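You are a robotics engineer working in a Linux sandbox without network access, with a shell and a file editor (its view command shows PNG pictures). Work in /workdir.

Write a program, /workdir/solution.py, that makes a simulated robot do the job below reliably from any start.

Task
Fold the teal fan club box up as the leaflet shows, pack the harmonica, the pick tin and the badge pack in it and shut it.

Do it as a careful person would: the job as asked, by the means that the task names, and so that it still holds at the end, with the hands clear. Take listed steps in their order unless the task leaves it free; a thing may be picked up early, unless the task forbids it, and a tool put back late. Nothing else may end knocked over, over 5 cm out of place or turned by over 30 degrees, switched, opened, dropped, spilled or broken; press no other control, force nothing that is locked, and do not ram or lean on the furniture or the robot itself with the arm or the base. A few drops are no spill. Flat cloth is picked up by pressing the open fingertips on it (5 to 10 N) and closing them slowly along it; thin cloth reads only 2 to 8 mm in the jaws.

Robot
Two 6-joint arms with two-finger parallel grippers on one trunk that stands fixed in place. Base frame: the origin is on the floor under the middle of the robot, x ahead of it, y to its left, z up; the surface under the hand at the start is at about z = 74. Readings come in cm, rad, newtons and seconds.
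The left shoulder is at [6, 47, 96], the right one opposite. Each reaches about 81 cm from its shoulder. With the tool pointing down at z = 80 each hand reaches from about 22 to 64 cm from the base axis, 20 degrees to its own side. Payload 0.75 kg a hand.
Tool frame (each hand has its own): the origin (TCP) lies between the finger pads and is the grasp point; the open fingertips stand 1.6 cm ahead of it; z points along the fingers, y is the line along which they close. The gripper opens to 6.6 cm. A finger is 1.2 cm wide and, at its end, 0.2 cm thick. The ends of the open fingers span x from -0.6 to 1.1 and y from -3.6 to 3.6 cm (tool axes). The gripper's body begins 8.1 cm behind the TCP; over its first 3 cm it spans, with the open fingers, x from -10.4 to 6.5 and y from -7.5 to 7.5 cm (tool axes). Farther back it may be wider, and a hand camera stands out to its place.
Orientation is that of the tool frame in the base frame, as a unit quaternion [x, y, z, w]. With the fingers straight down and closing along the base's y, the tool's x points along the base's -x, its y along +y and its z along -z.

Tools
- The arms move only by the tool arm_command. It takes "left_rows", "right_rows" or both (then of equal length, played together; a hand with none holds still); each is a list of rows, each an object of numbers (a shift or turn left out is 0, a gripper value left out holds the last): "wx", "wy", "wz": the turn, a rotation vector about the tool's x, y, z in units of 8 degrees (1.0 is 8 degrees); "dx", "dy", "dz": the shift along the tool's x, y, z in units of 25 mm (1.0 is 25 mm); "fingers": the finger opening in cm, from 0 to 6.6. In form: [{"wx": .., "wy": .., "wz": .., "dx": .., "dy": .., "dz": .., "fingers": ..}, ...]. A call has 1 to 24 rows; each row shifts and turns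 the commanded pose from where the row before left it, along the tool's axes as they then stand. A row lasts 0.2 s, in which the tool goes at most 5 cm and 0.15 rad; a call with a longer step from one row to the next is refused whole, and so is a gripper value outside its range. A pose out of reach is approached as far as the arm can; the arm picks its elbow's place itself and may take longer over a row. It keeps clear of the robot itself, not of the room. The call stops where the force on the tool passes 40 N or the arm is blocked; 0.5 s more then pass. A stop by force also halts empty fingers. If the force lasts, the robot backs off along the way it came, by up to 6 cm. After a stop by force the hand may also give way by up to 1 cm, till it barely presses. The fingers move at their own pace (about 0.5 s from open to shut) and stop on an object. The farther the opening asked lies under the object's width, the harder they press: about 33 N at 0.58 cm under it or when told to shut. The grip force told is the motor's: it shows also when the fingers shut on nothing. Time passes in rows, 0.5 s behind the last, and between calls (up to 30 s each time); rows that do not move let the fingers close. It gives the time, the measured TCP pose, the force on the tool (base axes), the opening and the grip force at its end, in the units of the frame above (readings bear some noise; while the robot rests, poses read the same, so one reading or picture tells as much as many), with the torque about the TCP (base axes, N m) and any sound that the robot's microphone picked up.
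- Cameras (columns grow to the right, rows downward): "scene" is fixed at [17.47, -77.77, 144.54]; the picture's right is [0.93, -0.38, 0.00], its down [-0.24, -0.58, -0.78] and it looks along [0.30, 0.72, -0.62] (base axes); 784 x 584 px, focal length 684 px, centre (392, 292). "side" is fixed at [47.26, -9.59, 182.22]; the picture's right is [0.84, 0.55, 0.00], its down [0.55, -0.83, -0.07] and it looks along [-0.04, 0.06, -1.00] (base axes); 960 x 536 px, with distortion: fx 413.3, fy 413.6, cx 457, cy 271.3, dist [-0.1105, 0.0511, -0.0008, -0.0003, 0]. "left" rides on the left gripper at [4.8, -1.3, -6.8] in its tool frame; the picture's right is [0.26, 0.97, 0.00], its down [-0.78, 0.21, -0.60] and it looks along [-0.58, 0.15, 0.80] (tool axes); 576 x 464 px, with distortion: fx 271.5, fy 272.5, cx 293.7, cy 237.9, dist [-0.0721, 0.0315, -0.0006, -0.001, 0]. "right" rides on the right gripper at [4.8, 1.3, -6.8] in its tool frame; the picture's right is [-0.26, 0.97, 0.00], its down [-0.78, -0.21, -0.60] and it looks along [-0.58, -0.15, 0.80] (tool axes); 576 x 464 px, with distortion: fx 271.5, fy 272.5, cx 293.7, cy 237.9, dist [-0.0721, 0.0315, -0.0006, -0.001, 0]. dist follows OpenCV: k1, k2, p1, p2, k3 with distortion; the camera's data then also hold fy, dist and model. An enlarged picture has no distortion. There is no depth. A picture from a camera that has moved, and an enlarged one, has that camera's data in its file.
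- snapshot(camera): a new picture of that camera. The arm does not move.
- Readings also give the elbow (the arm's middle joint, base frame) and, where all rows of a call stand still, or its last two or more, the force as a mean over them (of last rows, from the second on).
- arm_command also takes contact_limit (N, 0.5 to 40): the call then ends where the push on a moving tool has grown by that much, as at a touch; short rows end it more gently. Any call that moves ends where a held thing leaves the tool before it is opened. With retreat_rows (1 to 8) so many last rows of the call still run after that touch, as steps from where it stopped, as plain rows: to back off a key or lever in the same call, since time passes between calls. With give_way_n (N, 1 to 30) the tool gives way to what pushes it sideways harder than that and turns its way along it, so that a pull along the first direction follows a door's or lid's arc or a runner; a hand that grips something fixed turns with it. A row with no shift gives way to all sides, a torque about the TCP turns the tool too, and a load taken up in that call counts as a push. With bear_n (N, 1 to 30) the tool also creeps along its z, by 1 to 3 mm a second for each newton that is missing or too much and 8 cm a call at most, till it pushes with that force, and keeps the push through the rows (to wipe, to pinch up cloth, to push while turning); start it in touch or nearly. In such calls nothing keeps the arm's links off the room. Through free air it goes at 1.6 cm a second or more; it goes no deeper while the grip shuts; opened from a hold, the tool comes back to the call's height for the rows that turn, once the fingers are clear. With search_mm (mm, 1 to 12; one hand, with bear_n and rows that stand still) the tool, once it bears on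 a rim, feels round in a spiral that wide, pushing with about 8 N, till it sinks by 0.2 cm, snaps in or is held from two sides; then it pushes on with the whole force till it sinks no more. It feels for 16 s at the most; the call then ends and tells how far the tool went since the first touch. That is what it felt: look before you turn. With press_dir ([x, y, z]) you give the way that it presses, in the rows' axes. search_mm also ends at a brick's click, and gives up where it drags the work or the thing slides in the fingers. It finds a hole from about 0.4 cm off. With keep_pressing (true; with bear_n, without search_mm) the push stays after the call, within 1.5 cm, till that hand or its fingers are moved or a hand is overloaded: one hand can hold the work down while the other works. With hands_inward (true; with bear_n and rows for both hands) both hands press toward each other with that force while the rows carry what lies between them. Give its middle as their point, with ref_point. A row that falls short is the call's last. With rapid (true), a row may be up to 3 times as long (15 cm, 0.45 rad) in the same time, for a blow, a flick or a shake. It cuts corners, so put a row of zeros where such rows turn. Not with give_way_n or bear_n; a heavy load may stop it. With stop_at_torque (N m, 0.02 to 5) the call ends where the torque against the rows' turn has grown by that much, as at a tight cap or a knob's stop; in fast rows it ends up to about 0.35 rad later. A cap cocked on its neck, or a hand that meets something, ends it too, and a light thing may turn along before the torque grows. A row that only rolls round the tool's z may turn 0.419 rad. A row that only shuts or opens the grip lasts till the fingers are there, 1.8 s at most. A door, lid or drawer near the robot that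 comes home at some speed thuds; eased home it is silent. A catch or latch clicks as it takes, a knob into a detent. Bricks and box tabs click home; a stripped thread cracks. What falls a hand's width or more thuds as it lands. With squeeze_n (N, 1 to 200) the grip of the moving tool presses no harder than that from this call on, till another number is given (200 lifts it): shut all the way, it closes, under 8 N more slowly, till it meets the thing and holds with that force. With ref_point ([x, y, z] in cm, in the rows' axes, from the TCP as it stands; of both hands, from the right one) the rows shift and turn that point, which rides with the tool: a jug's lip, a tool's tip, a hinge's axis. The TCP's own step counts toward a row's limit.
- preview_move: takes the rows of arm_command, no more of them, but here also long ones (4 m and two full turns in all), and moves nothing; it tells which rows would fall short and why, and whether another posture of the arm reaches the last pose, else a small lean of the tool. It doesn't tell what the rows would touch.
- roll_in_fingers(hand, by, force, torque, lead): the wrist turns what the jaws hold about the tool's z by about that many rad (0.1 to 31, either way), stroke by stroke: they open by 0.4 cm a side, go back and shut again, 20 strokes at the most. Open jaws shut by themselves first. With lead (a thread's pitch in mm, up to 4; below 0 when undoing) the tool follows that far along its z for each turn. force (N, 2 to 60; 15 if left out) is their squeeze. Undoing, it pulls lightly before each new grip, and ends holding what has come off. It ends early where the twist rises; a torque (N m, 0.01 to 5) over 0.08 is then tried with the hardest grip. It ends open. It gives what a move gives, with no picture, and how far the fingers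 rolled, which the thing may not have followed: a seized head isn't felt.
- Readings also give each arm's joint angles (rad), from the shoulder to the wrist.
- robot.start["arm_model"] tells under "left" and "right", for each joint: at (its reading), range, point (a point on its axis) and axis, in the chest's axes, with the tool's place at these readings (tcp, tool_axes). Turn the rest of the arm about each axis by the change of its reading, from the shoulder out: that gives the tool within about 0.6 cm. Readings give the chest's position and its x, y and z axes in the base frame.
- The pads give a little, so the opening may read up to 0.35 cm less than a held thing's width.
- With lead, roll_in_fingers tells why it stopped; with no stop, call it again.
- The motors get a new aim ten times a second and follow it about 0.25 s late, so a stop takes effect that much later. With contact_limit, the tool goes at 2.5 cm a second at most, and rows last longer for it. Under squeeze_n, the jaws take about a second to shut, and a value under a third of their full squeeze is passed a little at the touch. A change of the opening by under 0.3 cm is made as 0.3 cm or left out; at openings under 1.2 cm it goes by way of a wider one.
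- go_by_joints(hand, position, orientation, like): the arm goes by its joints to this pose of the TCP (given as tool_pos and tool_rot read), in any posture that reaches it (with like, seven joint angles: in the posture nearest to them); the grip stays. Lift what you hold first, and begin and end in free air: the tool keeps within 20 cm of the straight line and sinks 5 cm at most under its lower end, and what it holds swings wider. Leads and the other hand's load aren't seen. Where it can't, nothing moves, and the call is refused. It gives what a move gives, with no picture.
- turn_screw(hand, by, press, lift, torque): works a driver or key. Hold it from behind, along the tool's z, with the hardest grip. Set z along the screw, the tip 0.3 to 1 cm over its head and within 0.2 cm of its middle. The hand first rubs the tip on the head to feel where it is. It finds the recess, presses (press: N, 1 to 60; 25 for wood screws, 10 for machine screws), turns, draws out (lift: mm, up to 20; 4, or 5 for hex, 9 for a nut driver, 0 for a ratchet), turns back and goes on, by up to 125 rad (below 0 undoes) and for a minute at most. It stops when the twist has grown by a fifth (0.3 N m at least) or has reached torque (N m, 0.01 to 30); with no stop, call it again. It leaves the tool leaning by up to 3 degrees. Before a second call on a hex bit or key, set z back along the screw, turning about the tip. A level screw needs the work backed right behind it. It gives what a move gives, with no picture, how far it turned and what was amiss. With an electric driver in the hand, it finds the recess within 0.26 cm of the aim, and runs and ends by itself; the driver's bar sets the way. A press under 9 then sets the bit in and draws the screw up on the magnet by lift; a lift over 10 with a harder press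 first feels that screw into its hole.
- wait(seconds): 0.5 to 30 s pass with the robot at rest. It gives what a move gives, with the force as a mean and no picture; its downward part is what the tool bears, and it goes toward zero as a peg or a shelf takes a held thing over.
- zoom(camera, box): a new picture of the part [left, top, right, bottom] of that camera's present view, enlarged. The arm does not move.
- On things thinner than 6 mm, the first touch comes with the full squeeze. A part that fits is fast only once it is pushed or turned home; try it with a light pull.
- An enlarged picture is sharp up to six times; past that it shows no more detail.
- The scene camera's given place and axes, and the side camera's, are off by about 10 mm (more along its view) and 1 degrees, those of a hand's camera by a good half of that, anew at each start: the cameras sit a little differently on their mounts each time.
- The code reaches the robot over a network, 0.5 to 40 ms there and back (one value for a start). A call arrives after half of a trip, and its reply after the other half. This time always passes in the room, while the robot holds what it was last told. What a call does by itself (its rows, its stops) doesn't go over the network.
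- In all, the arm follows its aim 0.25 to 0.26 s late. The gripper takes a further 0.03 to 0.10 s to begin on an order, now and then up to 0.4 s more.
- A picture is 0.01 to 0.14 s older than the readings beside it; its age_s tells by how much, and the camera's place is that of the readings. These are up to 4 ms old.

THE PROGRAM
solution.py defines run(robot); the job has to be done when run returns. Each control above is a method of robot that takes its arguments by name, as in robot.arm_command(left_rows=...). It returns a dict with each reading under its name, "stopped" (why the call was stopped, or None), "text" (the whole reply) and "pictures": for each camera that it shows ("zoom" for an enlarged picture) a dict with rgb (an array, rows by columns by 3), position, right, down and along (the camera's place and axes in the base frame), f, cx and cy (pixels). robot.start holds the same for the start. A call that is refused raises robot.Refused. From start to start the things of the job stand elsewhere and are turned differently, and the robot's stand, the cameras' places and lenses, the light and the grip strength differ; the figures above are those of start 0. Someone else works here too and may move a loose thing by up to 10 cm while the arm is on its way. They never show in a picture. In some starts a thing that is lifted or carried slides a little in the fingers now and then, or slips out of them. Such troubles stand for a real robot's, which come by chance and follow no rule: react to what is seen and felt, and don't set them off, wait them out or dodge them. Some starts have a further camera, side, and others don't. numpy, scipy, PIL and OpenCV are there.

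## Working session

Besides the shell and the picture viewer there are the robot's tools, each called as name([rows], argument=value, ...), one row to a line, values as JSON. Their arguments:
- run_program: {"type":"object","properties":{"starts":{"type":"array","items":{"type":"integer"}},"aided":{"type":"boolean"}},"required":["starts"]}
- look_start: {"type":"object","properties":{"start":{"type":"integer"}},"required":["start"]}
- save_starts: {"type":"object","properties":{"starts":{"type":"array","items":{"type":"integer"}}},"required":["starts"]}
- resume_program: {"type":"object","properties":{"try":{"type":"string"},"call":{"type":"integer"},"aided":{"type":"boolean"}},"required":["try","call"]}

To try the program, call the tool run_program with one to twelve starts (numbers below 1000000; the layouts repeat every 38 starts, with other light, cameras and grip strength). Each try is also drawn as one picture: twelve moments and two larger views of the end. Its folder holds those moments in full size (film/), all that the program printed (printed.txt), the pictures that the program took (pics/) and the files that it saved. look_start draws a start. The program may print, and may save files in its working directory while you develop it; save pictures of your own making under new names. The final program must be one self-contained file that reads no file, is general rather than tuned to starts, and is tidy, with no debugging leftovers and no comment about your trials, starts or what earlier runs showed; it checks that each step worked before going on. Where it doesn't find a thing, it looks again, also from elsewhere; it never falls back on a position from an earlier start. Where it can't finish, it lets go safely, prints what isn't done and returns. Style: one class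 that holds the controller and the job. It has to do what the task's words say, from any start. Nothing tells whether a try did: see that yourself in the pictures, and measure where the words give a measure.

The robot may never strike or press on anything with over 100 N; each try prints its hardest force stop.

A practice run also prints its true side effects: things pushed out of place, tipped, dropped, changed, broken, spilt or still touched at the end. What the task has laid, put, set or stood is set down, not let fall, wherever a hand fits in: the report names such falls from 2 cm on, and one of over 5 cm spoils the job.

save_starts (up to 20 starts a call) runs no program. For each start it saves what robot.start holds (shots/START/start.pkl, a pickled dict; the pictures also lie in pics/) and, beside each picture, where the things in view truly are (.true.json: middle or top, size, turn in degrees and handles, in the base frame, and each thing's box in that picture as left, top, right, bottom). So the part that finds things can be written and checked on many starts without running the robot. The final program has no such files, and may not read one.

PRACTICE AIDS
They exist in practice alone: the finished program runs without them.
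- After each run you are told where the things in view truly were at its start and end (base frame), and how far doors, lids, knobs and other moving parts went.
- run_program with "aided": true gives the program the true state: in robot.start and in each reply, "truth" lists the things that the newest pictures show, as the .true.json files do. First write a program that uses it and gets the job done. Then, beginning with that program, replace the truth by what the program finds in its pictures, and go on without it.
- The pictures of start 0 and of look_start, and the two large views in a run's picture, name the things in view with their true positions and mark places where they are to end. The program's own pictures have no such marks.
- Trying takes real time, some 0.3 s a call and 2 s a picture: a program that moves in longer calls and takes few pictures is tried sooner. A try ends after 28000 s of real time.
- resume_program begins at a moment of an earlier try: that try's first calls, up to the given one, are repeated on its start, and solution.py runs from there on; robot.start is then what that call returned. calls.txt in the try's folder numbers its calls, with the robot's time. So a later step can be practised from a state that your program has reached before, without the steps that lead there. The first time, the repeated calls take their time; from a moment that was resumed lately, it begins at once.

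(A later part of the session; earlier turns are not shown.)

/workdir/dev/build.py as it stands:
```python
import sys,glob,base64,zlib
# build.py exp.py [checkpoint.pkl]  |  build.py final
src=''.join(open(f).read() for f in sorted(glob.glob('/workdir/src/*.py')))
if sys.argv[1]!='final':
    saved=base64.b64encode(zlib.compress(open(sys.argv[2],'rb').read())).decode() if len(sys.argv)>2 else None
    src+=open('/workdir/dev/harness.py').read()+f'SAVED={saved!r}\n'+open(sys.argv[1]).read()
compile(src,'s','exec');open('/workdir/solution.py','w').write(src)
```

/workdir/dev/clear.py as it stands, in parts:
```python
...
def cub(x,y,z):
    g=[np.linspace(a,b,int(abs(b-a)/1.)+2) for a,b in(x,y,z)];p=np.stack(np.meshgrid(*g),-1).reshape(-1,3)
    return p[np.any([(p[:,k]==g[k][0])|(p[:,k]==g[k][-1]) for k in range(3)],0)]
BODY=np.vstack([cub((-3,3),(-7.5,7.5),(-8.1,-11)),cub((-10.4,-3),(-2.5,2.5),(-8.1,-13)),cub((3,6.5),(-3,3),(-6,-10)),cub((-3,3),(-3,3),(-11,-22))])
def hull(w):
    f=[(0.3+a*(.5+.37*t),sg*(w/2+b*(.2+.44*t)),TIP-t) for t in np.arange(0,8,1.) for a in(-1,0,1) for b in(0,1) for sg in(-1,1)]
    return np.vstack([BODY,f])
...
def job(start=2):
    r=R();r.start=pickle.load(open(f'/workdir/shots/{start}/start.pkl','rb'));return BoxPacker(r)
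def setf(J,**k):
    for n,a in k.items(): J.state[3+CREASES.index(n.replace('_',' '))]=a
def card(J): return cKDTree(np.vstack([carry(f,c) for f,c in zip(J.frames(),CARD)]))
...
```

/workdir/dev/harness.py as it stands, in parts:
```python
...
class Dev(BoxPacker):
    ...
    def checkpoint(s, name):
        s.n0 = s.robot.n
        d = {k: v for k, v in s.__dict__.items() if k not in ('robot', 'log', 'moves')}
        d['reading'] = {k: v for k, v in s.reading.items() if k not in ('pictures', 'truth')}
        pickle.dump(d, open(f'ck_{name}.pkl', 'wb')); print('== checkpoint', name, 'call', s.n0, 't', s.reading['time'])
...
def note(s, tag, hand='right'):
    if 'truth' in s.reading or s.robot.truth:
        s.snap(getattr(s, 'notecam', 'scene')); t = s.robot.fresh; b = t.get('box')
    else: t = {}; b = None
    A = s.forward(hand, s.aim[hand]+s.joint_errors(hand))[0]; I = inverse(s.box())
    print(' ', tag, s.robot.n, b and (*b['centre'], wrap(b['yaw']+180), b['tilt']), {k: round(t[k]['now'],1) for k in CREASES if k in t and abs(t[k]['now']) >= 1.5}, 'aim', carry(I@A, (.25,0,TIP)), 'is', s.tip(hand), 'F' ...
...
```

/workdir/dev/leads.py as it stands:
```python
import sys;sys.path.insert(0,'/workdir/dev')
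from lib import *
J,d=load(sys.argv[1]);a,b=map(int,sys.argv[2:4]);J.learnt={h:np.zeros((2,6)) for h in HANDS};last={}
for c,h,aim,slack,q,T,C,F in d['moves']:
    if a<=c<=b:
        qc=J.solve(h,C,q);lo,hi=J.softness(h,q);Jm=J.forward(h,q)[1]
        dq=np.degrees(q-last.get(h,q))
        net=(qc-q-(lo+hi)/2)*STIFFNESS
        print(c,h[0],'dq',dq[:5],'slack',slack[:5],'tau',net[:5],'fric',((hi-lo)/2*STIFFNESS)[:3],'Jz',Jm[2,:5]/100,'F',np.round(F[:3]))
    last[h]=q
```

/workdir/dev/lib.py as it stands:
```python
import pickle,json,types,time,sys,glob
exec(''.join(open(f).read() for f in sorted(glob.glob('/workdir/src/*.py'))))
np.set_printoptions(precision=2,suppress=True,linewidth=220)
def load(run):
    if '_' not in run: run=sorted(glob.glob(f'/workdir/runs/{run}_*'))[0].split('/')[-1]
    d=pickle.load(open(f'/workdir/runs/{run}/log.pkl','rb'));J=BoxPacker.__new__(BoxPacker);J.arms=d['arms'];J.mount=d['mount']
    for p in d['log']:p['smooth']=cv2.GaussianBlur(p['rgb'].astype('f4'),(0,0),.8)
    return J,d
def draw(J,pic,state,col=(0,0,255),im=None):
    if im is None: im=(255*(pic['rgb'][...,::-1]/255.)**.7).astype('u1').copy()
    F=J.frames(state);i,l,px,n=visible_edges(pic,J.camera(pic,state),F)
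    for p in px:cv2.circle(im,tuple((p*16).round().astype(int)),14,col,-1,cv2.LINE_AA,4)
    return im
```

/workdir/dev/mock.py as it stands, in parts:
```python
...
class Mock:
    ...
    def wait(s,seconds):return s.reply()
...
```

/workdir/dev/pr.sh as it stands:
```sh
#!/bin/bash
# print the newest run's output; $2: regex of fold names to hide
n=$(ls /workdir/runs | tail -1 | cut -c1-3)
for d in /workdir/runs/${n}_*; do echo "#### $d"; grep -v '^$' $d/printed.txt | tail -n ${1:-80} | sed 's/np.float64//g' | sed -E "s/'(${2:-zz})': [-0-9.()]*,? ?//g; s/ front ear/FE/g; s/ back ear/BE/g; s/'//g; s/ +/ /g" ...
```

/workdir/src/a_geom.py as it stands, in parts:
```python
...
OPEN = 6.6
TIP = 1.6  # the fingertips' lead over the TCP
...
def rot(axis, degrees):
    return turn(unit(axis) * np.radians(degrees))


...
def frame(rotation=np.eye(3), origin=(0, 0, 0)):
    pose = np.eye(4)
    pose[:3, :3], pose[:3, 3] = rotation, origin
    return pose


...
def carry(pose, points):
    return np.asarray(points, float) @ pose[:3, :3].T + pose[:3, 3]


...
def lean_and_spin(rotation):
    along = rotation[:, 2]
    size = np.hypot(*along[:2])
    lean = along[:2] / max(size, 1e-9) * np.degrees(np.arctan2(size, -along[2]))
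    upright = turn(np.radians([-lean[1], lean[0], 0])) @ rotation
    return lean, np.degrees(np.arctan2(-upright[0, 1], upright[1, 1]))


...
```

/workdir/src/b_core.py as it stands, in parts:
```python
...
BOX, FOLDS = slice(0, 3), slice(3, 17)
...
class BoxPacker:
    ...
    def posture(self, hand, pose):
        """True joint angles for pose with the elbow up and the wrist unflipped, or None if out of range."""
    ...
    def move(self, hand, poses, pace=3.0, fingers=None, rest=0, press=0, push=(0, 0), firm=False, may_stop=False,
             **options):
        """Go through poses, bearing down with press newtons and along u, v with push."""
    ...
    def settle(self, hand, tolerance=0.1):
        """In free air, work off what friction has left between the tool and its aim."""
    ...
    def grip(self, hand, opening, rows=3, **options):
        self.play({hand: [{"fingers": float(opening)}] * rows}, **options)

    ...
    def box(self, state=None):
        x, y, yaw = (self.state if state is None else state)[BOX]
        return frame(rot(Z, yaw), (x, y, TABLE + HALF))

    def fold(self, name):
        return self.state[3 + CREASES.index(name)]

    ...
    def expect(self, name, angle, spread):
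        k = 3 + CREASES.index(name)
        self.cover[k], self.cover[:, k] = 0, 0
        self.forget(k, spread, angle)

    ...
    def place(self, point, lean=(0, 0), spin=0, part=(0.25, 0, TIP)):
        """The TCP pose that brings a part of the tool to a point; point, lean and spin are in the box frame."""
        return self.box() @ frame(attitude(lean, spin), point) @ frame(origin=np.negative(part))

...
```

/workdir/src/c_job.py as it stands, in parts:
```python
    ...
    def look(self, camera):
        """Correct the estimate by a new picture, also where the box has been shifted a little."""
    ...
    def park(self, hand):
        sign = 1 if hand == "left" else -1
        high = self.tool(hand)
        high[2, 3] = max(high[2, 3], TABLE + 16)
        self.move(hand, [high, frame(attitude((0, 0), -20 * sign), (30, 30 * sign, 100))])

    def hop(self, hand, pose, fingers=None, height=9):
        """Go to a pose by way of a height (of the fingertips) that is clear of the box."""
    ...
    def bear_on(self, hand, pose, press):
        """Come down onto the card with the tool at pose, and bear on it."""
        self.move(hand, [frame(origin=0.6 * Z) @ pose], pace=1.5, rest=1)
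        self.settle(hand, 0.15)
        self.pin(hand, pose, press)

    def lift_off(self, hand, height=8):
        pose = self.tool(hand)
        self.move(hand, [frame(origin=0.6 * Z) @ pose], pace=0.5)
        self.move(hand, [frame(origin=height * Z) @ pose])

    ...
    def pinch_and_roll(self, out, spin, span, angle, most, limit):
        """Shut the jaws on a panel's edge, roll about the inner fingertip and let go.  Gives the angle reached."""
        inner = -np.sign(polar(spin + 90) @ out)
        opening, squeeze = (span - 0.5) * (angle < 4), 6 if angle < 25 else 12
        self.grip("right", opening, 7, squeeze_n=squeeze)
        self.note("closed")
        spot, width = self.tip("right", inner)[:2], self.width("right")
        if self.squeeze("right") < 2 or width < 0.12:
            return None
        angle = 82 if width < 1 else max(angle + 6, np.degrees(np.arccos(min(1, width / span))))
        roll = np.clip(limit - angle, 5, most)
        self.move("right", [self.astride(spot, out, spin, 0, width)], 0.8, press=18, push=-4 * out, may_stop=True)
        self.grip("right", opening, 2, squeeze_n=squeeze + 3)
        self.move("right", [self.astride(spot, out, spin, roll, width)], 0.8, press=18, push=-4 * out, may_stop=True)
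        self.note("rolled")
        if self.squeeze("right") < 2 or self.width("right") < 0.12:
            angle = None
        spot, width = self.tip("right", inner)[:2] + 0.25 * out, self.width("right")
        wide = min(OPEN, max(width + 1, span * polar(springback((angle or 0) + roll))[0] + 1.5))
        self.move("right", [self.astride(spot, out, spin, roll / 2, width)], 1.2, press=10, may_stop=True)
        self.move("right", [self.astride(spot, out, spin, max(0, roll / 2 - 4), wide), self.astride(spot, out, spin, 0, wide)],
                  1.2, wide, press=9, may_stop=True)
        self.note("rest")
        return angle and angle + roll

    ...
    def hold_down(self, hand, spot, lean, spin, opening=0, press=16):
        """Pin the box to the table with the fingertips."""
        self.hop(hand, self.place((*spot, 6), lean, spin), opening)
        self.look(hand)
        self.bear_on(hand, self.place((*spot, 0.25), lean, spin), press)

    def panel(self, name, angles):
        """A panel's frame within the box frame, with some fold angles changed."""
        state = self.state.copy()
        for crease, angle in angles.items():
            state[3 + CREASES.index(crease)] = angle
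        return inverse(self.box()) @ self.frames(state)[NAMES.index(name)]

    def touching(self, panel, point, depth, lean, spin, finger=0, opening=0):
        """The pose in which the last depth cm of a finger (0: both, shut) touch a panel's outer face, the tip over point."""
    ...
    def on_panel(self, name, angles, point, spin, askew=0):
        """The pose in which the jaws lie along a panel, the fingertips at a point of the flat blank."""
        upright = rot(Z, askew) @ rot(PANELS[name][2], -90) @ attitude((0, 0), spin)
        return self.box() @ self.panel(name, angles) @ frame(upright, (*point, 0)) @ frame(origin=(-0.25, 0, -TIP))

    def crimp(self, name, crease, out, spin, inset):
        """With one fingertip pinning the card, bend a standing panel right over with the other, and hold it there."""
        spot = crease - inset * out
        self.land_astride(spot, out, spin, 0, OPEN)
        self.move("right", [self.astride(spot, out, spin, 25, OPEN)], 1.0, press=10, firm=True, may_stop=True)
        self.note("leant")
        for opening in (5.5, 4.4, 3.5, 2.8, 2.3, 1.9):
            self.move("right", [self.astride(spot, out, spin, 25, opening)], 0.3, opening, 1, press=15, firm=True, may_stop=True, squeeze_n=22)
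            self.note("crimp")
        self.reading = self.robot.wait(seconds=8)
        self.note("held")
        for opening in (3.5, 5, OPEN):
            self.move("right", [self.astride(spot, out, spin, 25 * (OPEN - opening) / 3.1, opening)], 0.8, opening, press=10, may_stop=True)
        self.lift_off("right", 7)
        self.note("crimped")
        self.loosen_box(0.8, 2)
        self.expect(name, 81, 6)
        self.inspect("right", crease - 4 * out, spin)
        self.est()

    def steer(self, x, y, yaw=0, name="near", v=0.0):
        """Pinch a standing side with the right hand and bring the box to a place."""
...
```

```bash
cd /workdir; python3 - <<'E'
s=open('src/c_job.py').read()
s=s.replace("1.0, press=10, firm=True, may_stop=True)\n        self.note(\"leant\")","1.0, press=10, push=-4 * out, firm=True, may_stop=True)\n        self.note(\"leant\")")
s=s.replace("0.3, opening, 1, press=15, firm=True, may_stop=True, squeeze_n=22)","0.3, opening, 1, press=15, push=-5 * out, firm=True, may_stop=True, squeeze_n=22)")
s=s.replace("0.8, press=18, push=-4 * out, may_stop=True)","0.8, press=15, push=-4 * out, firm=True, may_stop=True)")
s+='''
    def raise_back(self):
        """Take the flap by its faces and swing the lid and the back wall up with it."""
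        def at(back):
            flap = np.interp(back, (0, 88), (first, 48))
            return self.on_panel("flap", {"back": back, "lid": back / 11, "flap": flap}, (0, -31.8), 0)

        self.hold_down("left", (-2, 0), (8, -22), 0, 0, 18)
        first = self.fold("flap")
        self.hop("right", at(0) @ frame(origin=-5 * Z), 4.5)
        self.look("right")
        first = self.fold("flap")
        self.move("right", [at(0)], 1.5, rest=1)
        self.settle("right")
        self.grip("right", 0, 6, squeeze_n=14)
        self.note("pinched")
        for a, b in ((0, 30), (30, 60), (60, 88)):
            self.move("right", [at(back) for back in np.linspace(a, b, 5)[1:]], 1.2, rest=1)
            self.note("lifted")
        self.reading = self.robot.wait(seconds=8)
        self.move("right", [at(back) for back in np.linspace(88, 50, 5)[1:]], 1.5, rest=1)
        self.note("lowered")
        self.grip("right", 5)
        self.move("right", [at(50) @ frame(origin=-6 * Z)], 1.5)
        self.note("let go")
        self.reading = self.robot.wait(seconds=5)
        self.note("later")
'''
open('src/c_job.py','w').write(s)
E
cat > dev/e21.py <<'E'
def experiment(j):
    out=np.array([-1.,0])
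    j.crimp('near wing',7.82*out+(0,-21.5),out,90,3.1)
    j.steer(35,-10)
    j.note('steered')
    j.checkpoint('wings')
    j.raise_back()
    j.checkpoint('back')
E
python3 dev/build.py dev/e21.py runs/057_start2/ck_nearwing.pkl;  python3 dev/mock.py 2 | cut -c1-150 | tail -29
```

```text
== checkpoint wings call 779 t 39.2
MOCK call 780 after steered hands/stand/table/card/items [ 0.1   4.14 10.16  5.13 12.57]
MOCK call 782 after steered hands/stand/table/card/items [ 0.12  4.14  5.09  0.35 22.1 ]
MOCK call 783 after steered hands/stand/table/card/items [ 0.11  4.14  6.99  1.94 22.1 ]
MOCK call 784 after steered hands/stand/table/card/items [ 0.21  4.14  5.67  0.7  22.1 ]
MOCK call 785 after steered hands/stand/table/card/items [ 0.12  4.14  6.21  1.19 22.1 ]
MOCK call 786 after steered hands/stand/table/card/items [ 0.11  4.14  5.94  0.91 22.1 ]
MOCK call 787 after steered hands/stand/table/card/items [ 0.21  4.14  5.35  0.32 22.1 ]
MOCK call 788 after steered hands/stand/table/card/items [ 0.03  5.36  5.35  0.32 22.1 ]
MOCK call 790 after steered hands/stand/table/card/items [99.    6.79  5.35  0.32 22.1 ]
Traceback (most recent call last):
  File "<string>", line 1293, in run
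  File "<string>", line 1312, in experiment
  File "<string>", line 1218, in raise_back
  File "<string>", line 534, in move
  File "<string>", line 520, in rows_for
  File "<string>", line 496, in trace
Hitch: the right hand cannot reach [ 35.2 -16.2  97.5] 793 63
```

```bash
cd /workdir; cat > /tmp/s.py <<'E'
import sys;sys.path.insert(0,'/workdir/dev')
from clear import *
np.set_printoptions(precision=2,suppress=True)
J=job();J.state[BOX]=35,-10,0
setf(J,near=88,far=88,front=90,top=80,inner=100,near_front_ear=90,far_front_ear=90,near_back_ear=80,far_back_ear=80,flap=62,near_wing=81,far_wing=81)
print(J.arms['right']['range'].T)
J.in_range=lambda *a:True
for u in(-4,0):
 for b,f in((0,62),(30,58),(60,52),(75,50),(88,48),(88,35),(88,20)):
    T=J.on_panel('flap',{'back':b,'lid':b/11,'flap':f},(u,-31.8),0);print(u,b,f,J.posture('right',T),lean_and_spin(T[:3,:3]))
for b,k in((0,0),(45,-15),(88,-35),(88,-45)):
  for sg in(1,-1):
    T=J.on_panel('near wing',{'back':b,'lid':0,'near wing':88},(-10,-23),-90,0);T=T@frame(origin=(.25,0,TIP))@frame(rot(Y,sg*k))@frame(origin=(-.25,0,-TIP));print('wing',b,k,J.posture('right',T),lean_and_spin(T[:3,:3]))
C=card(J)
for spot,lean,spin in(((-2,0),(8,-22),0),((0,0),(8,-22),0),((0,-1),(8,-22),0),((0,0),(5,-18),0),((-1,1),(0,-15),0)):
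    T=J.place((*spot,.2),lean,spin);P=carry(T,hull(0));d=C.query(P[:len(BODY)])[0];print(spot,lean,J.posture('left',T),d.min(),BODY[d.argmin()])
E
python3 /tmp/s.py
```

```text
[[-3.05 -1.82  0.03 -3.05 -1.83 -3.05]
 [ 3.05  1.22  3.11  3.05  2.2   3.05]]
-4 0 62 [-0.15  0.3   2.47  0.87  0.65 -0.93] (array([ 0., 28.]), np.float64(-0.0))
-4 30 58 [ 0.4  -0.1   2.29 -0.01  0.95  0.41] (array([ 0.  , -0.73]), np.float64(-0.0))
-4 60 52 [ 0.87  0.18  1.75 -0.3   1.59  0.92] (array([  0.  , -27.45]), np.float64(-0.0))
-4 75 50 [ 1.01  0.46  1.37 -0.39  1.94  0.99] (array([  0.  , -41.82]), np.float64(-0.0))
-4 88 48 [ 1.09  0.78  0.93 -0.5   2.26  0.94] (array([  0., -54.]), np.float64(-0.0))
-4 88 35 [ 1.06  0.61  1.09 -0.37  2.05  0.99] (array([  0., -41.]), np.float64(-0.0))
-4 88 20 [ 1.01  0.43  1.3  -0.24  1.81  1.  ] (array([  0., -26.]), np.float64(-0.0))
0 0 62 [-0.13  0.37  2.32  0.81  0.7  -0.82] (array([ 0., 28.]), np.float64(-0.0))
0 30 58 [ 0.35  0.02  2.16 -0.01  0.98  0.36] (array([ 0.  , -0.73]), np.float64(-0.0))
0 60 52 [ 0.8   0.26  1.63 -0.33  1.61  0.84] (array([  0.  , -27.45]), np.float64(-0.0))
0 75 50 [ 0.94  0.54  1.23 -0.43  1.96  0.9 ] (array([  0.  , -41.82]), np.float64(-0.0))
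0 88 48 [ 1.03  0.89  0.72 -0.59  2.3   0.81] (array([  0., -54.]), np.float64(-0.0))
0 88 35 [ 1.    0.71  0.93 -0.42  2.1   0.89] (array([  0., -41.]), np.float64(-0.0))
0 88 20 [ 0.94  0.51  1.16 -0.27  1.84  0.92] (array([  0., -26.]), np.float64(-0.0))
wing 0 0 [ 0.59  0.17  2.5  -0.04  0.44  2.2 ] (array([2., 0.]), np.float64(-90.0))
wing 0 0 [ 0.59  0.17  2.5  -0.04  0.44  2.2 ] (array([2., 0.]), np.float64(-90.0))
wing 45 -15 [ 1.08  0.59  1.74 -0.46  1.77  2.79] (array([  2.34, -59.98]), np.float64(-89.40222774181466))
wing 45 -15 [ 0.98  0.25  2.   -0.32  1.33  2.68] (array([  2.02, -29.98]), np.float64(-88.96464686003))
wing 88 -35 [ 1.17  1.32  1.   -1.23  2.76  2.18] (array([   4.19, -122.93]), np.float64(-88.12974825642289))
wing 88 -35 [ 1.16  0.72  1.29 -0.38  1.97  2.7 ] (array([  1.9 , -52.97]), np.float64(-88.03601172248982))
wing 88 -45 [ 1.15  1.36  1.07 -1.43  2.81  2.04] (array([   4.49, -132.93]), np.float64(-88.16171607199001))
wing 88 -45 [ 1.14  0.6   1.41 -0.32  1.81  2.71] (array([  1.56, -42.97]), np.float64(-88.02870719496991))
(-2, 0) (8, -22) [1.11 0.97 1.09 0.07 0.68 1.06] 0.3397231555216511 [ 5.62  3.   -6.  ]
(0, 0) (8, -22) [1.08 1.   1.01 0.09 0.72 1.02] 1.204369932226164 [ 6.5  3.  -6. ]
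(0, -1) (8, -22) [1.09 1.04 0.94 0.08 0.76 1.04] 1.2036118613918065 [ 6.5  3.  -6. ]
(0, 0) (5, -18) [1.07 1.07 0.85 0.09 0.9  1.02] 1.7611844086443855 [ 6.5  3.  -6. ]
(-1, 1) (0, -15) [1.06 1.09 0.8  0.15 1.03 1.  ] 2.0776040730287484 [ 6.5  3.  -6. ]
```

```bash
cd /workdir; python3 - <<'E'
s=open('src/c_job.py').read()
s=s.replace('''        def at(back):
            flap = np.interp(back, (0, 88), (first, 48))
            return self.on_panel("flap", {"back": back, "lid": back / 11, "flap": flap}, (0, -31.8), 0)

        self.hold_down("left", (-2, 0), (8, -22), 0, 0, 18)
''','''        def at(back):
            flap = np.interp(back, (0, 50, 88), (first, 66, 30))
            return self.on_panel("flap", {"back": back, "lid": back / 11, "flap": flap}, (-2, -31.8), 0)

        self.park("right")
        self.hold_down("left", (0, 0), (5, -20), 0, 0, 18)
''')
open('src/c_job.py','w').write(s)
for f in('dev/mock.py','dev/clear.py'):
    s=open(f).read();s=s.replace("cub((3,6.5),(-3,3),(-6,-10))","cub((3.5,6.5),(-2.6,2.6),(-5.8,-8.3)),cub((3,5),(-1.5,1.5),(-8,-13))");open(f,'w').write(s)
E
python3 dev/build.py dev/e21.py runs/057_start2/ck_nearwing.pkl;  python3 dev/mock.py 2 | cut -c1-150 | tail -29
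```

```text
== checkpoint wings call 779 t 39.2
MOCK call 783 after steered hands/stand/table/card/items [99.    9.11  5.5   1.15 22.1 ]
== checkpoint back call 800 t 74.29999999999998
ok 800 74
```

resume_program(try="057_start2", call=744, aided=true)

```text
start 2: the program ran to its end; ended at 1122 s after 71 calls; force stops 0; side effects: w box is still touched; picture: runs/058_start2/film.png
truly, at the start (base frame, cm): teal fan club box middle [39.8, -9.8, 74.1], turned 174.0 degrees; harmonica middle [49.1, 19.6, 75.8], turned 95.0 degrees; teal fan club box inside top [39.8, -9.9, 74.3], turned 174.0 degrees; pick tin middle [41.1, 18.8, 75.8], turned 95.0 degrees; badge pack middle [31.6, 18.0, 75.9], turned 95.0 degrees; teal fan club box right side middle [29.2, -8.7, 74.1], turned to -0.0 degrees (shut 90.0, open 0.0); teal fan club box right front ear middle [30.3, 2.5, 74.1], turned to -0.0 degrees (shut 90.0, open 0.0); teal fan club box right back ear middle [28.1, -19.8, 74.1], turned to 0.0 degrees (shut 90.0, open 0.0); picking board middle [39.6, 18.7, 74.4], turned 95.0 degrees; teal fan club box front wall middle [40.9, 1.3, 74.1], turned to -0.0 degrees (shut 90.0, open 0.0); teal fan club box back wall middle [38.7, -20.9, 74.1], turned to -0.0 degrees (shut 90.0, open 0.0); teal fan club box wall top middle [41.2, 4.2, 74.1], turned to -0.0 degrees (shut 90.0, open 0.0); teal fan club box inner wall middle [41.5, 7.0, 74.1], turned to 0.0 degrees (shut 90.0, open 0.0); teal fan club box left side middle [50.4, -10.8, 74.1], turned to -0.0 degrees (shut 90.0, open 0.0); teal fan club box right lid wing middle [28.0, -30.9, 74.1], turned to 0.0 degrees (shut 90.0, open 0.0); teal fan club box left front ear middle [51.5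, 0.4, 74.1], turned to -0.0 degrees (shut 90.0, open 0.0)
truly, at the end (base frame, cm): teal fan club box middle [34.3, -10.3, 74.1], turned 179.0 degrees; harmonica middle [49.1, 19.6, 75.8], turned 95.0 degrees; teal fan club box inside top [34.3, -10.5, 74.3], turned 179.0 degrees; pick tin middle [41.1, 18.8, 75.8], turned 95.0 degrees; badge pack middle [31.6, 18.0, 75.9], turned 95.0 degrees; teal fan club box inner wall middle [34.5, -2.3, 76.8], turned to 102.2 degrees (shut 90.0, open 0.0); teal fan club box front wall middle [34.5, -1.6, 76.7], turned to 89.6 degrees (shut 90.0, open 0.0); teal fan club box left side middle [42.5, -10.5, 76.7], turned to 88.5 degrees (shut 90.0, open 0.0); teal fan club box right side middle [26.1, -10.1, 76.7], turned to 88.5 degrees (shut 90.0, open 0.0); teal fan club box wall top middle [34.5, -2.0, 79.2], turned to 76.8 degrees (shut 90.0, open 0.0); teal fan club box left back ear middle [39.5, -19.1, 76.7], turned to 83.2 degrees (shut 90.0, open 0.0); teal fan club box right back ear middle [28.6, -18.8, 76.7], turned to 83.0 degrees (shut 90.0, open 0.0); teal fan club box lid flap middle [33.7, -33.4, 91.0], turned to 58.1 degrees (shut 90.0, open 0.0); teal fan club box back wall middle [34.0, -21.1, 75.5], turned to 32.9 degrees (shut 90.0, open 0.0); teal fan club box right lid wing middle [25.3, -27.3, 84.3], turned to 64.0 degrees (shut 90.0, open 0.0); teal fan club box lid middle [33.8, -28.6, 82.9], turned to 15.3 degrees (shut 90.0, open 0.0)
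truly, parts that move: teal fan club box right side turns from 90 (shut) to 0 (open) degrees: -0 at the start, -0 to 88.7 on the way, 88.5 at the end; teal fan club box right front ear turns from 90 (shut) to 0 (open) degrees: -0 at the start, -0 to 89.6 on the way, 89.6 at the end; teal fan club box right back ear turns from 90 (shut) to 0 (open) degrees: 0 at the start, 0 to 88.2 on the way, 83 at the end; teal fan club box front wall turns from 90 (shut) to 0 (open) degrees: -0 at the start, -0 to 89.6 on the way, 89.6 at the end; teal fan club box back wall turns from 90 (shut) to 0 (open) degrees: -0 at the start, -0.9 to 74 on the way, 32.9 at the end; teal fan club box wall top turns from 90 (shut) to 0 (open) degrees: -0 at the start, -0 to 79.6 on the way, 76.8 at the end; teal fan club box inner wall turns from 90 (shut) to 0 (open) degrees: 0 at the start, 0 to 102.2 on the way, 102.2 at the end; teal fan club box left side turns from 90 (shut) to 0 (open) degrees: -0 at the start, -0 to 88.7 on the way, 88.5 at the end
```

```bash
cd /workdir; dev/pr.sh 90 'near back ear|far back ear|front|top|inner|near|far|near front ear|far front ear'
```

```text
#### /workdir/runs/058_start2
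 leant 751 (39.8, -11.1, 74.2, -1.0, 0) {flap: 62.3, near wing: 62.5, far wing: 81.1} aim [ -7.69 -21.5 1.67] is [ -7.49 -21.7 1.47] F [-6. -2. 5.] w 6.55 0.0
 crimp 753 (39.8, -11.1, 74.2, -1.0, 0) {flap: 62.3, near wing: 62.5, far wing: 81.1} aim [ -7.19 -21.5 1.44] is [ -7.27 -21.76 1.27] F [-10. -2. 15.] w 5.55 0.1
 crimp 755 (40.0, -11.0, 74.2, 0.0, 0) {flap: 62.3, near wing: 71.8, far wing: 81.1} aim [ -6.69 -21.5 1.2 ] is [ -6.93 -21.81 0.98] F [-11. -3. 17.] w 4.22 0.2
 crimp 757 (40.5, -10.9, 74.2, 1.0, 0) {flap: 62.3, near wing: 75.1, far wing: 81.1} aim [ -6.28 -21.5 1.01] is [ -6.45 -21.77 0.81] F [-11. -3. 14.] w 3.4 0.1
 crimp 759 (40.7, -10.9, 74.2, 1.0, 0) {flap: 62.3, near wing: 79.5, far wing: 81.1} aim [ -5.97 -21.5 0.87] is [ -6.16 -21.76 0.66] F [-11. -3. 14.] w 2.7 0.0
 crimp 761 (40.7, -10.9, 74.2, 1.0, 0) {flap: 62.3, near wing: 86.9, far wing: 81.1} aim [ -5.74 -21.5 0.76] is [ -5.97 -21.76 0.52] F [-10. -3. 14.] w 2.18 0.1
 crimp 763 (40.8, -10.9, 74.2, 1.0, 0) {flap: 62.3, near wing: 92.0, far wing: 81.1} aim [ -5.56 -21.5 0.68] is [ -5.8 -21.75 0.47] F [-11. -3. 15.] w 1.78 0.1
 held 765 (40.9, -10.8, 74.2, 1.0, 0) {flap: 62.3, near wing: 92.6, far wing: 81.1} aim [ -5.56 -21.5 0.68] is [ -5.59 -21.74 0.47] F [-8. -2. 13.] w 1.74 0.1
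 crimped 771 (41.5, -10.9, 74.2, 0.0, 0) {flap: 62.3, near wing: 64.0, far wing: 81.0} aim [ -7.95 -21.61 7.07] is [ -7.89 -21.71 7.09] F [-0. 0. -4.] w 6.55 0.1
 est [ 42.32 -10.83 0.05] {flap: (61.7), near wing: (65.6), far wing: (81.0)}
 pinched 779 (41.3, -10.9, 74.1, 0.0, 0) {near wing: 64.0, far wing: 81.0} aim [-8.19 -0. 2.25] is [-8.31 -0.2 2.05] F [-2. -3. 2.] w 0.18 26.8
 steered 781 (34.3, -10.0, 74.2, -1.0, 0) {near wing: 64.0, far wing: 81.0} aim [-15.46 0.87 2.25] is [-15.31 0.86 2.11] F [ 4. 6. -4.] w 0.18 26.9
 steered 787 (34.3, -10.0, 74.2, -1.0, 0) {near wing: 64.0, far wing: 81.0} aim [-8.21 -0.19 8.25] is [-8.16 -0.14 8.06] F [ 2. 3. -2.] w 6.59 0.1
== checkpoint wings call 787 t 1068.4
 pinched 801 (34.3, -10.0, 74.1, -1.0, 0) {flap: 61.6, near wing: 64.0, } aim [ -2. -30.78 1.75] is [ -2.04 -30.92 1.63] F [ 1. -2. 2.] w 0.22 14.5
 lifted 803 (34.3, -10.1, 74.1, -1.0, 0) {back: 19.8, lid: 16.1, flap: 60.8, near wing: 64.0, } aim [ -2. -26.34 13.21] is [ -1.94 -26.39 13.09] F [-4. -3. -1.] w 0.22 14.3
 lifted 805 (34.2, -10.2, 74.1, -2.0, 0) {back: 38.9, lid: 33.6, flap: 48.1, near wing: 64.0, } aim [ -2. -16.81 20.71] is [ -2.23 -16.68 20.34] F [-4. -6. -4.] w 0.22 14.5
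 lifted 807 (34.2, -10.3, 74.1, -2.0, 0) {back: 72.8, lid: 28.4, flap: 25.2, near wing: 64.0, } aim [-2. -5.97 22.67] is [-2.01 -6.04 22.35] F [ -5. -10. -5.] w 0.22 13.9
 lowered 810 (34.3, -10.3, 74.1, -1.0, 0) {back: 36.4, lid: 23.5, flap: 61.1, near wing: 64.0, } aim [ -2. -20.22 18.7 ] is [ -2.2 -20.09 18.68] F [3. 4. 0.] w 0.22 14.1
 let go 813 (34.3, -10.3, 74.1, -1.0, 0) {back: 32.9, lid: 15.3, flap: 58.1, near wing: 64.0, } aim [ -2. -17.17 23.87] is [ -1.99 -17.23 23.7 ] F [-4. -4. -2.] w 5.0 0.1
 later 815 (34.3, -10.3, 74.1, -1.0, 0) {back: 32.9, lid: 15.3, flap: 58.1, near wing: 64.0, } aim [ -2. -17.17 23.87] is [ -1.96 -17.13 23.75] F [-3. -4. -1.] w 5.0 0.1
== checkpoint back call 815 t 1121.9
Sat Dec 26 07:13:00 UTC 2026
```

```bash
cd /workdir; python3 dev/leads.py 058 746 766 | sed -E 's/ +/ /g'; python3 dev/leads.py 057 620 636 | sed -E 's/ +/ /g'
```

```text
747 r dq [ 0. 6.3 0.4 0.11 -6.7 ] slack [ 1. 1. 1. 0.78 -1. ] tau [ 0.02 1.74 1.9 -0.11 0.29] fric [0.17 2.58 1.63] Jz [ 0. -0.29 -0.14 0. 0.01] F [1. 0. 2.]
748 r dq [ 0. 0. 0. -0.11 0.29] slack [-1. -1. 1. -1. 1.] tau [-0.31 -3.41 2.11 -0.23 0.67] fric [0.17 2.58 1.63] Jz [ 0. -0.29 -0.14 0. 0.01] F [ 2. 2. -4.]
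749 r dq [-0.29 1.09 0.17 0. -0.69] slack [-1. 1. 1. -1. -1.] tau [-0.01 4.21 2.74 -0.23 -2.81] fric [0.17 2.57 1.63] Jz [ 0. -0.29 -0.13 0. 0.01] F [-2. -0. 16.]
750 r dq [ -7.62 10.03 -19.08 11. 31.4 ] slack [-1. 1. -1. 1. 1.] tau [-0.5 3.85 -2.97 0.22 3.22] fric [0.17 2.8 1.63] Jz [ 0. -0.3 -0.1 0.02 0.09] F [-6. -2. 5.]
752 r dq [-0.4 1.09 -1.32 0.11 1.32] slack [-1. 1. -1. -0.39 1. ] tau [-0.55 4.37 -1.95 -0.48 -2.87] fric [0.17 2.82 1.63] Jz [ 0. -0.3 -0.1 0.02 0.09] F [-10. -2. 15.]
754 r dq [-0.06 0.97 -0.97 -0.52 0.29] slack [-1. 1. -1. -1. 1.] tau [-0.8 4.04 -2.67 -0.14 -2.88] fric [0.17 2.83 1.63] Jz [ 0. -0.3 -0.09 0.02 0.09] F [-11. -3. 17.]
756 r dq [-0.29 0.74 -1.03 0.11 0.17] slack [-1. 1. -1. -1. 1.] tau [-0.75 4.01 -2.26 -0.44 -2.5 ] fric [0.17 2.85 1.63] Jz [ 0. -0.31 -0.1 0.02 0.09] F [-11. -2. 14.]
758 r dq [-0.11 0.57 -0.8 -0.17 0.29] slack [-1. 1. -1. -1. 1.] tau [-0.82 4. -1.97 -0.35 -2.97] fric [0.17 2.86 1.63] Jz [ 0. -0.31 -0.1 0.02 0.09] F [-11. -3. 14.]
760 r dq [-0.11 0.52 -0.57 -0.11 0.4 ] slack [-1. 1. -1. -1. 1.] tau [-0.83 3.55 -1.77 -0.3 -4.32] fric [0.17 2.87 1.63] Jz [ 0. -0.31 -0.1 0.02 0.09] F [-10. -2. 14.]
762 r dq [-0.11 0.06 -0.11 0. -0.4 ] slack [-1. 1. -1. -1. 1.] tau [-0.82 4.68 -3.19 -0.37 -1.61] fric [0.17 2.87 1.63] Jz [ 0. -0.31 -0.1 0.02 0.09] F [-11. -2. 15.]
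766 r dq [ 0.34 -1.26 1.32 0.29 -0.69] slack [ 1. -1. 1. 0.93 -1. ] tau [ 0.25 -1.22 3.39 0.17 -0. ] fric [0.17 2.86 1.63] Jz [ 0. -0.31 -0.1 0.02 0.09] F [8. 3. 0.]
621 r dq [ 0. 4.07 0.8 0. -4.76] slack [-0.86 1. 1. 0.31 -1. ] tau [-0.35 3.49 1.06 0.32 -0.62] fric [0.17 3.07 1.63] Jz [ 0. -0.42 -0.2 0. 0.01] F [2. 0. 2.]
622 r dq [-0.11 1.15 0.11 0.23 -0.11] slack [-0.86 1. 1. 0.31 -1. ] tau [-0.23 6.22 2.59 0.03 -4.33] fric [0.17 3.06 1.63] Jz [ 0. -0.41 -0.2 0. 0.01] F [-0. 0. 18.]
623 r dq [ 5.73 -9.63 21.37 -47.9 -30.31] slack [ 1. 1. 1. -1. -1.] tau [-0.31 6.14 3.37 -0.2 -4.04] fric [0.17 2.82 1.63] Jz [ 0. -0.41 -0.23 -0.02 -0.02] F [-5. -1. 21.]
625 r dq [-0.23 0.11 0.8 -3.32 -1.32] slack [ 1. 1. 1. -1. -1.] tau [0.3 7.3 5.44 0.12 0.49] fric [0.17 2.81 1.63] Jz [ 0. -0.41 -0.23 -0.02 -0.02] F [ 0. 1. 20.]
627 r dq [ 0.4 0.11 0.8 -3.9 -0.17] slack [ 1. 1. 1. -1. -1.] tau [ 0.27 6.48 6.3 0.76 -0.86] fric [0.17 2.8 1.63] Jz [ 0. -0.4 -0.22 -0.02 -0.01] F [ 3. 2. 16.]
629 r dq [ 0.11 0. 0.63 -2.01 -0.4 ] slack [ 1. 1. 1. -1. -1.] tau [ 0.47 6.25 7.08 -0.35 -0.44] fric [0.17 2.79 1.63] Jz [ 0. -0.4 -0.22 -0.02 -0.01] F [ 5. 2. 16.]
631 r dq [ 0.23 0. 0.4 -1.78 -0.23] slack [ 1. 1. 1. -1. -1.] tau [ 0.49 6.12 8.05 -1.1 -0.39] fric [0.17 2.78 1.63] Jz [ 0. -0.4 -0.22 -0.02 -0.01] F [ 7. 2. 14.]
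633 r dq [ 0.06 0. 0.4 -2.01 -0.29] slack [ 1. 1. 1. -1. -1.] tau [ 0.62 6.04 8.22 -0.77 0.34] fric [0.17 2.77 1.63] Jz [ 0. -0.4 -0.22 -0.02 -0. ] F [ 9. 2. 12.]
635 r dq [ 0.11 0. 0.4 -2.29 -0.11] slack [ 1. 1. 1. -1. -1.] tau [0.65 5.99 7.98 0.27 0.4 ] fric [0.17 2.77 1.63] Jz [ 0. -0.4 -0.21 -0.02 0. ] F [ 9. 2. 13.]
```

```bash
cd /workdir; cat >> src/c_job.py <<'E'

    def shut(self):
        """Swing the lid over with the right hand, tuck the flap in with the left, and press the lid home."""
        def on_lid(back, lid, reach):
            lean = np.interp(back + lid, (50, 110, 160), (30, 20, 15))
            return self.touching(self.panel("lid", {"back": back, "lid": lid}), (0, -13.66 - reach), 1.8, (0, lean), -90)

        def tip(v, w):
            return self.place((0, v, w), (0, -42), 0)

        self.hop("left", tip(8.3, 9), 0)
        self.bear_on("left", tip(8.3, 5.3), 10)
        self.note("ridge", "left")
        back, lid = self.fold("back"), self.fold("lid")
        behind = frame(origin=-2.5 * self.box()[:3, 1]) @ on_lid(back, lid, 14.3)
        self.hop("right", behind, OPEN, 25)
        self.note("behind")
        for b, l, reach in ((back, lid, 14.3), (50, 20, 14.3), (65, 25, 14.3), (80, 28, 14), (88, 31, 11), (90, 40, 9)):
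            self.move("right", [on_lid(b, l, reach)], 1.2, rest=1)
            self.note(f"lid {b} {l}")
        self.move("left", [tip(8.6, 6), tip(10.5, 5.6), tip(9.2, 3)], 1.0)
        for l in (47, 54, 62, 70):
            self.move("right", [on_lid(90, l, 9)], 0.8, rest=1)
            self.note(f"lid {l}")
        self.move("left", [tip(12, 4), tip(12, 7.5), tip(9, 7.5), tip(6.8, 7.2)], 0.8, rest=1)
        self.note("tucked", "left")
        for l in (75, 80):
            self.move("right", [on_lid(90, l, 9)], 0.5, rest=1)
            self.note(f"lid {l}")
        self.move("left", [tip(12, 7)], 1.0)
        self.note("left off", "left")
        self.move("right", [on_lid(90, 90, 9)], 0.5, rest=1, press=6)
        self.note("home")
        self.reading = self.robot.wait(seconds=8)
        self.lift_off("right", 8)
        self.note("free")
        self.reading = self.robot.wait(seconds=10)
        self.note("later")
E
cat > dev/e22.py <<'E'
def experiment(j):
    for n,a in(('back',33),('lid',15),('flap',58)):j.expect(n,a,1)
    j.move('right',[j.place((0,-27,28),(0,25),-90)])
    j.lift_off('left',10)
    j.shut()
    j.checkpoint('shut')
E
python3 dev/build.py dev/e22.py runs/058_start2/ck_back.pkl;  python3 dev/mock.py 2 | cut -c1-150 | tail -29
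```

```text
MOCK call 816 after  hands/stand/table/card/items [99.    9.2   4.55  0.93 22.1 ]
== checkpoint shut call 844 t 40.70000000000001
ok 844 41
```

resume_program(try="058_start2", call=815, aided=true)

```text
start 2: the program ran to its end; ended at 1184 s after 49 calls; force stops 0; side effects: none; picture: runs/059_start2/film.png
truly, at the start (base frame, cm): teal fan club box middle [39.8, -9.8, 74.1], turned 174.0 degrees; harmonica middle [49.1, 19.6, 75.8], turned 95.0 degrees; teal fan club box inside top [39.8, -9.9, 74.3], turned 174.0 degrees; pick tin middle [41.1, 18.8, 75.8], turned 95.0 degrees; badge pack middle [31.6, 18.0, 75.9], turned 95.0 degrees; teal fan club box right side middle [29.2, -8.7, 74.1], turned to -0.0 degrees (shut 90.0, open 0.0); teal fan club box right front ear middle [30.3, 2.5, 74.1], turned to -0.0 degrees (shut 90.0, open 0.0); teal fan club box right back ear middle [28.1, -19.8, 74.1], turned to 0.0 degrees (shut 90.0, open 0.0); picking board middle [39.6, 18.7, 74.4], turned 95.0 degrees; teal fan club box front wall middle [40.9, 1.3, 74.1], turned to -0.0 degrees (shut 90.0, open 0.0); teal fan club box back wall middle [38.7, -20.9, 74.1], turned to -0.0 degrees (shut 90.0, open 0.0); teal fan club box wall top middle [41.2, 4.2, 74.1], turned to -0.0 degrees (shut 90.0, open 0.0); teal fan club box inner wall middle [41.5, 7.0, 74.1], turned to 0.0 degrees (shut 90.0, open 0.0); teal fan club box left side middle [50.4, -10.8, 74.1], turned to -0.0 degrees (shut 90.0, open 0.0); teal fan club box right lid wing middle [28.0, -30.9, 74.1], turned to 0.0 degrees (shut 90.0, open 0.0); teal fan club box left front ear middle [51.5, 0.4, 74.1], turned to -0.0 degrees (shut 90.0, open 0.0)
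truly, at the end (base frame, cm): teal fan club box middle [34.8, -9.6, 74.1], turned 177.0 degrees; harmonica middle [49.1, 19.6, 75.8], turned 95.0 degrees; teal fan club box inside top [34.8, -9.7, 74.3], turned 177.0 degrees; pick tin middle [41.1, 18.8, 75.8], turned 95.0 degrees; badge pack middle [31.6, 18.0, 75.9], turned 95.0 degrees; teal fan club box wall top middle [35.3, -1.2, 79.3], turned to 67.8 degrees (shut 90.0, open 0.0); teal fan club box front wall middle [35.3, -0.9, 76.7], turned to 89.6 degrees (shut 90.0, open 0.0); teal fan club box inner wall middle [35.3, -1.7, 76.9], turned to 107.8 degrees (shut 90.0, open 0.0); teal fan club box lid flap middle [35.3, -2.0, 77.1], turned to 94.0 degrees (shut 90.0, open 0.0); teal fan club box lid middle [34.8, -10.0, 79.2], turned to 89.4 degrees (shut 90.0, open 0.0); teal fan club box right lid wing middle [25.3, -9.2, 79.8], turned to -18.6 degrees (shut 90.0, open 0.0); teal fan club box left lid wing middle [42.6, -10.1, 77.2], turned to 87.8 degrees (shut 90.0, open 0.0); teal fan club box back wall middle [34.4, -18.2, 76.7], turned to 90.4 degrees (shut 90.0, open 0.0); teal fan club box right side middle [26.7, -9.1, 76.7], turned to 89.1 degrees (shut 90.0, open 0.0); teal fan club box left side middle [43.0, -10.0, 76.7], turned to 89.2 degrees (shut 90.0, open 0.0); teal fan club box right back ear middle [29.0, -17.6, 76.7], turned to 89.9 degrees (shut 90.0, open 0.0)
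truly, parts that move: teal fan club box right side turns from 90 (shut) to 0 (open) degrees: -0 at the start, -0 to 89.1 on the way, 89.1 at the end; teal fan club box right front ear turns from 90 (shut) to 0 (open) degrees: -0 at the start, -0 to 90.8 on the way, 89.6 at the end; teal fan club box right back ear turns from 90 (shut) to 0 (open) degrees: 0 at the start, 0 to 111.3 on the way, 89.9 at the end; teal fan club box front wall turns from 90 (shut) to 0 (open) degrees: -0 at the start, -0 to 90.5 on the way, 89.6 at the end; teal fan club box back wall turns from 90 (shut) to 0 (open) degrees: -0 at the start, -0.2 to 91.4 on the way, 90.4 at the end; teal fan club box wall top turns from 90 (shut) to 0 (open) degrees: -0 at the start, -0 to 79.4 on the way, 67.8 at the end; teal fan club box inner wall turns from 90 (shut) to 0 (open) degrees: 0 at the start, 0 to 109.3 on the way, 107.8 at the end; teal fan club box left side turns from 90 (shut) to 0 (open) degrees: -0 at the start, -0 to 89.2 on the way, 89.2 at the end
```

```bash
cd /workdir; dev/pr.sh 90 'front|top|inner|near front ear|far front ear'
```

```text
#### /workdir/runs/059_start2
 ridge 825 (34.3, -10.3, 74.1, -1.0, 0) {flap: 58.1, near: 88.5, nearBE: 83.0, far: 88.5, farBE: 83.2} aim [-0. 8.3 5.3] is [-0.03 8.34 5.19] F [-3. 6. 15.] w 0.0 13.7
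 behind 827 (34.3, -10.4, 74.1, -1.0, 0) {lid: 15.3, flap: 58.1, near: 88.6, near wing: 63.9, far: 88.6, far wing: 81.0} aim [ 0. -26.16 12.24] is [ -0.11 -26.09 12.33] F [1. 0. 3.] w 6.59 0.1
 lid 33.0 15.0 829 (34.3, -10.4, 74.1, -1.0, 0) {lid: 16.5, flap: 58.0, near: 88.6, near wing: 63.9, far: 88.6, far wing: 81.0} aim [ -0. -23.66 12.24] is [ -0.11 -23.68 12.2 ] F [-4. -1. 2.] w 6.59 0.1
 lid 50 20 831 (34.3, -10.4, 74.1, -1.0, 0) {lid: 21.3, flap: 57.9, near: 88.6, near wing: 63.9, far: 88.6, far wing: 81.0} aim [ -0. -17.8 16.89] is [ -0.03 -17.82 16.78] F [ 0. 0. -5.] w 6.59 0.0
 lid 65 25 833 (34.3, -10.4, 74.1, -1.0, 0) {lid: 27.6, flap: 57.9, near: 88.6, near wing: 63.9, far: 88.6, far wing: 81.0} aim [ -0. -11.38 18.83] is [ -0.05 -11.47 18.82] F [-5. -2. -1.] w 6.59 0.1
 lid 80 28 835 (34.3, -10.4, 74.1, -1.0, 0) {lid: 32.4, flap: 57.9, near: 88.6, near wing: 63.9, far: 88.6, far wing: 81.0} aim [-0. -5.72 18.41] is [ 0.01 -5.92 18.33] F [-3. -5. -1.] w 6.59 0.1
 lid 88 31 837 (34.3, -10.4, 74.1, -1.0, 0) {lid: 36.4, flap: 57.8, near: 88.6, near wing: 63.9, far: 88.6, far wing: 81.0} aim [-0. -3.92 14.85] is [ 0.03 -4.1 14.81] F [-4. -4. 1.] w 6.59 0.0
 lid 90 40 839 (34.3, -10.4, 74.1, -1.0, 0) {back: 90.5, lid: 40.9, flap: 57.6, nearBE: 90.0, near wing: 63.9, far wing: 81.0} aim [-0. -3.19 12.16] is [ 0.02 -3.36 12.06] F [-5. -5. 2.] w 6.59 0.1
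 lid 47 842 (34.7, -9.6, 74.1, -1.0, 0) {back: 90.6, lid: 42.7, flap: 57.6, nearBE: 90.5, near wing: 61.9, far wing: 83.6} aim [-0. -2.33 11.41] is [ 0.38 -2.51 11.65] F [-5. -8. 8.] w 6.59 0.5
 lid 54 844 (35.3, -9.2, 74.1, -2.0, 0) {back: 90.8, lid: 43.7, flap: 57.6, nearBE: 97.2, near wing: 57.3, far wing: 83.9} aim [-0. -1.56 10.55] is [ 0.99 -1.87 11.52] F [ -6. -11. 15.] w 6.59 0.6
 lid 62 846 (35.3, -9.1, 74.1, -2.0, 0) {back: 91.4, lid: 46.0, flap: 57.6, nearBE: 111.3, near wing: 51.0, far wing: 84.4} aim [-0. -0.83 9.45] is [ 1.09 -1.41 11.25] F [-10. -20. 27.] w 6.59 0.6
 lid 70 848 (34.8, -9.5, 74.1, -2.0, 0) {back: 90.9, lid: 66.2, flap: 57.5, nearBE: 100.5, near wing: 17.4, far wing: 86.6} aim [-0. -0.27 8.26] is [ 0.35 -0.38 8.46] F [-2. -4. 4.] w 6.59 0.1
 tucked 850 (35.0, -9.5, 74.1, -3.0, 0) {back: 90.5, lid: 66.4, flap: 99.0, near: 88.3, near wing: 17.5, far wing: 86.6} aim [0. 6.8 7.2] is [0.36 7.87 5.98] F [-5. 10. -3.] w 0.0 13.5
 lid 75 852 (35.0, -9.4, 74.1, -3.0, 0) {back: 90.5, lid: 70.0, flap: 111.3, near: 88.3, near wing: 13.6, far wing: 86.8} aim [-0. -0.01 7.47] is [ 0.59 -0.08 7.99] F [-3. -6. 9.] w 6.59 0.0
 lid 80 854 (35.0, -9.5, 74.1, -3.0, 0) {back: 90.5, lid: 75.7, flap: 118.4, near: 88.5, near wing: 6.8, far wing: 87.1} aim [-0. 0.17 6.75] is [0.53 0.1 7.16] F [-4. -6. 6.] w 6.59 0.0
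 left off 856 (35.0, -9.5, 74.1, -3.0, 0) {back: 90.5, lid: 76.5, flap: 96.7, near: 88.6, near wing: 5.8, far wing: 87.2} aim [ 0. 12. 7.] is [ 0.08 11.7 7.26] F [ 5. -5. -5.] w 0.0 13.6
 home 858 (34.9, -9.5, 74.1, -3.0, 0) {back: 90.5, lid: 89.5, flap: 90.8, near: 89.1, near wing: -18.0, far wing: 87.8} aim [-0. 0.34 5.28] is [0.49 0.35 5.28] F [3. 1. 8.] w 6.55 0.0
 free 862 (34.8, -9.6, 74.1, -3.0, 0) {back: 90.4, lid: 89.4, flap: 94.0, near: 89.1, near wing: -18.6, far wing: 87.8} aim [ 0.42 0.35 13.26] is [ 0.42 0.22 13.19] F [-1. -0. -4.] w 6.59 0.0
 later 864 (34.8, -9.6, 74.1, -3.0, 0) {back: 90.4, lid: 89.4, flap: 94.0, near: 89.1, near wing: -18.6, far wing: 87.8} aim [ 0.42 0.35 13.26] is [ 0.52 0.33 13.56] F [ 1. 1. -2.] w 6.59 0.0
== checkpoint shut call 864 t 1184.5
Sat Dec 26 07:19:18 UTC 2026
```

```bash
cd /workdir; python3 - <<'E'
import sys;sys.path.insert(0,'/workdir/dev')
from lib import *
for r in('057','058','059'):
    J,d=load(r);o=[]
    for p in d['log']:
        t=p['truth']
        if 'top' in t and 'inner' in t:
            x=(t['top']['now'],t['inner']['now'])
            if not o or abs(o[-1][1][0]-x[0])>.15:o.append((p['call'],x))
    print(r,o)
print(t['inner'])
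E
```

```text
057 [(649, (79.5, 99.5)), (777, (79.3, 99.7))]
058 [(776, (79.3, 99.7)), (805, (76.8, 102.2))]
059 [(825, (76.8, 102.2)), (842, (76.6, 102.3)), (844, (76.3, 102.6)), (846, (72.4, 106.4)), (848, (70.4, 108.3)), (862, (67.8, 107.8))]
{'name': 'teal fan club box inner wall', 'centre': [35.3, -1.7, 76.9], 'handles': [[35.3, -1.8, 75.3]], 'moves': 'turns', 'axis': [1.0, -0.05, 0.0], 'pivot': [35.3, -1.5, 79.4], 'now': 107.8, 'shut_open': [90.0, 0.0]}
```

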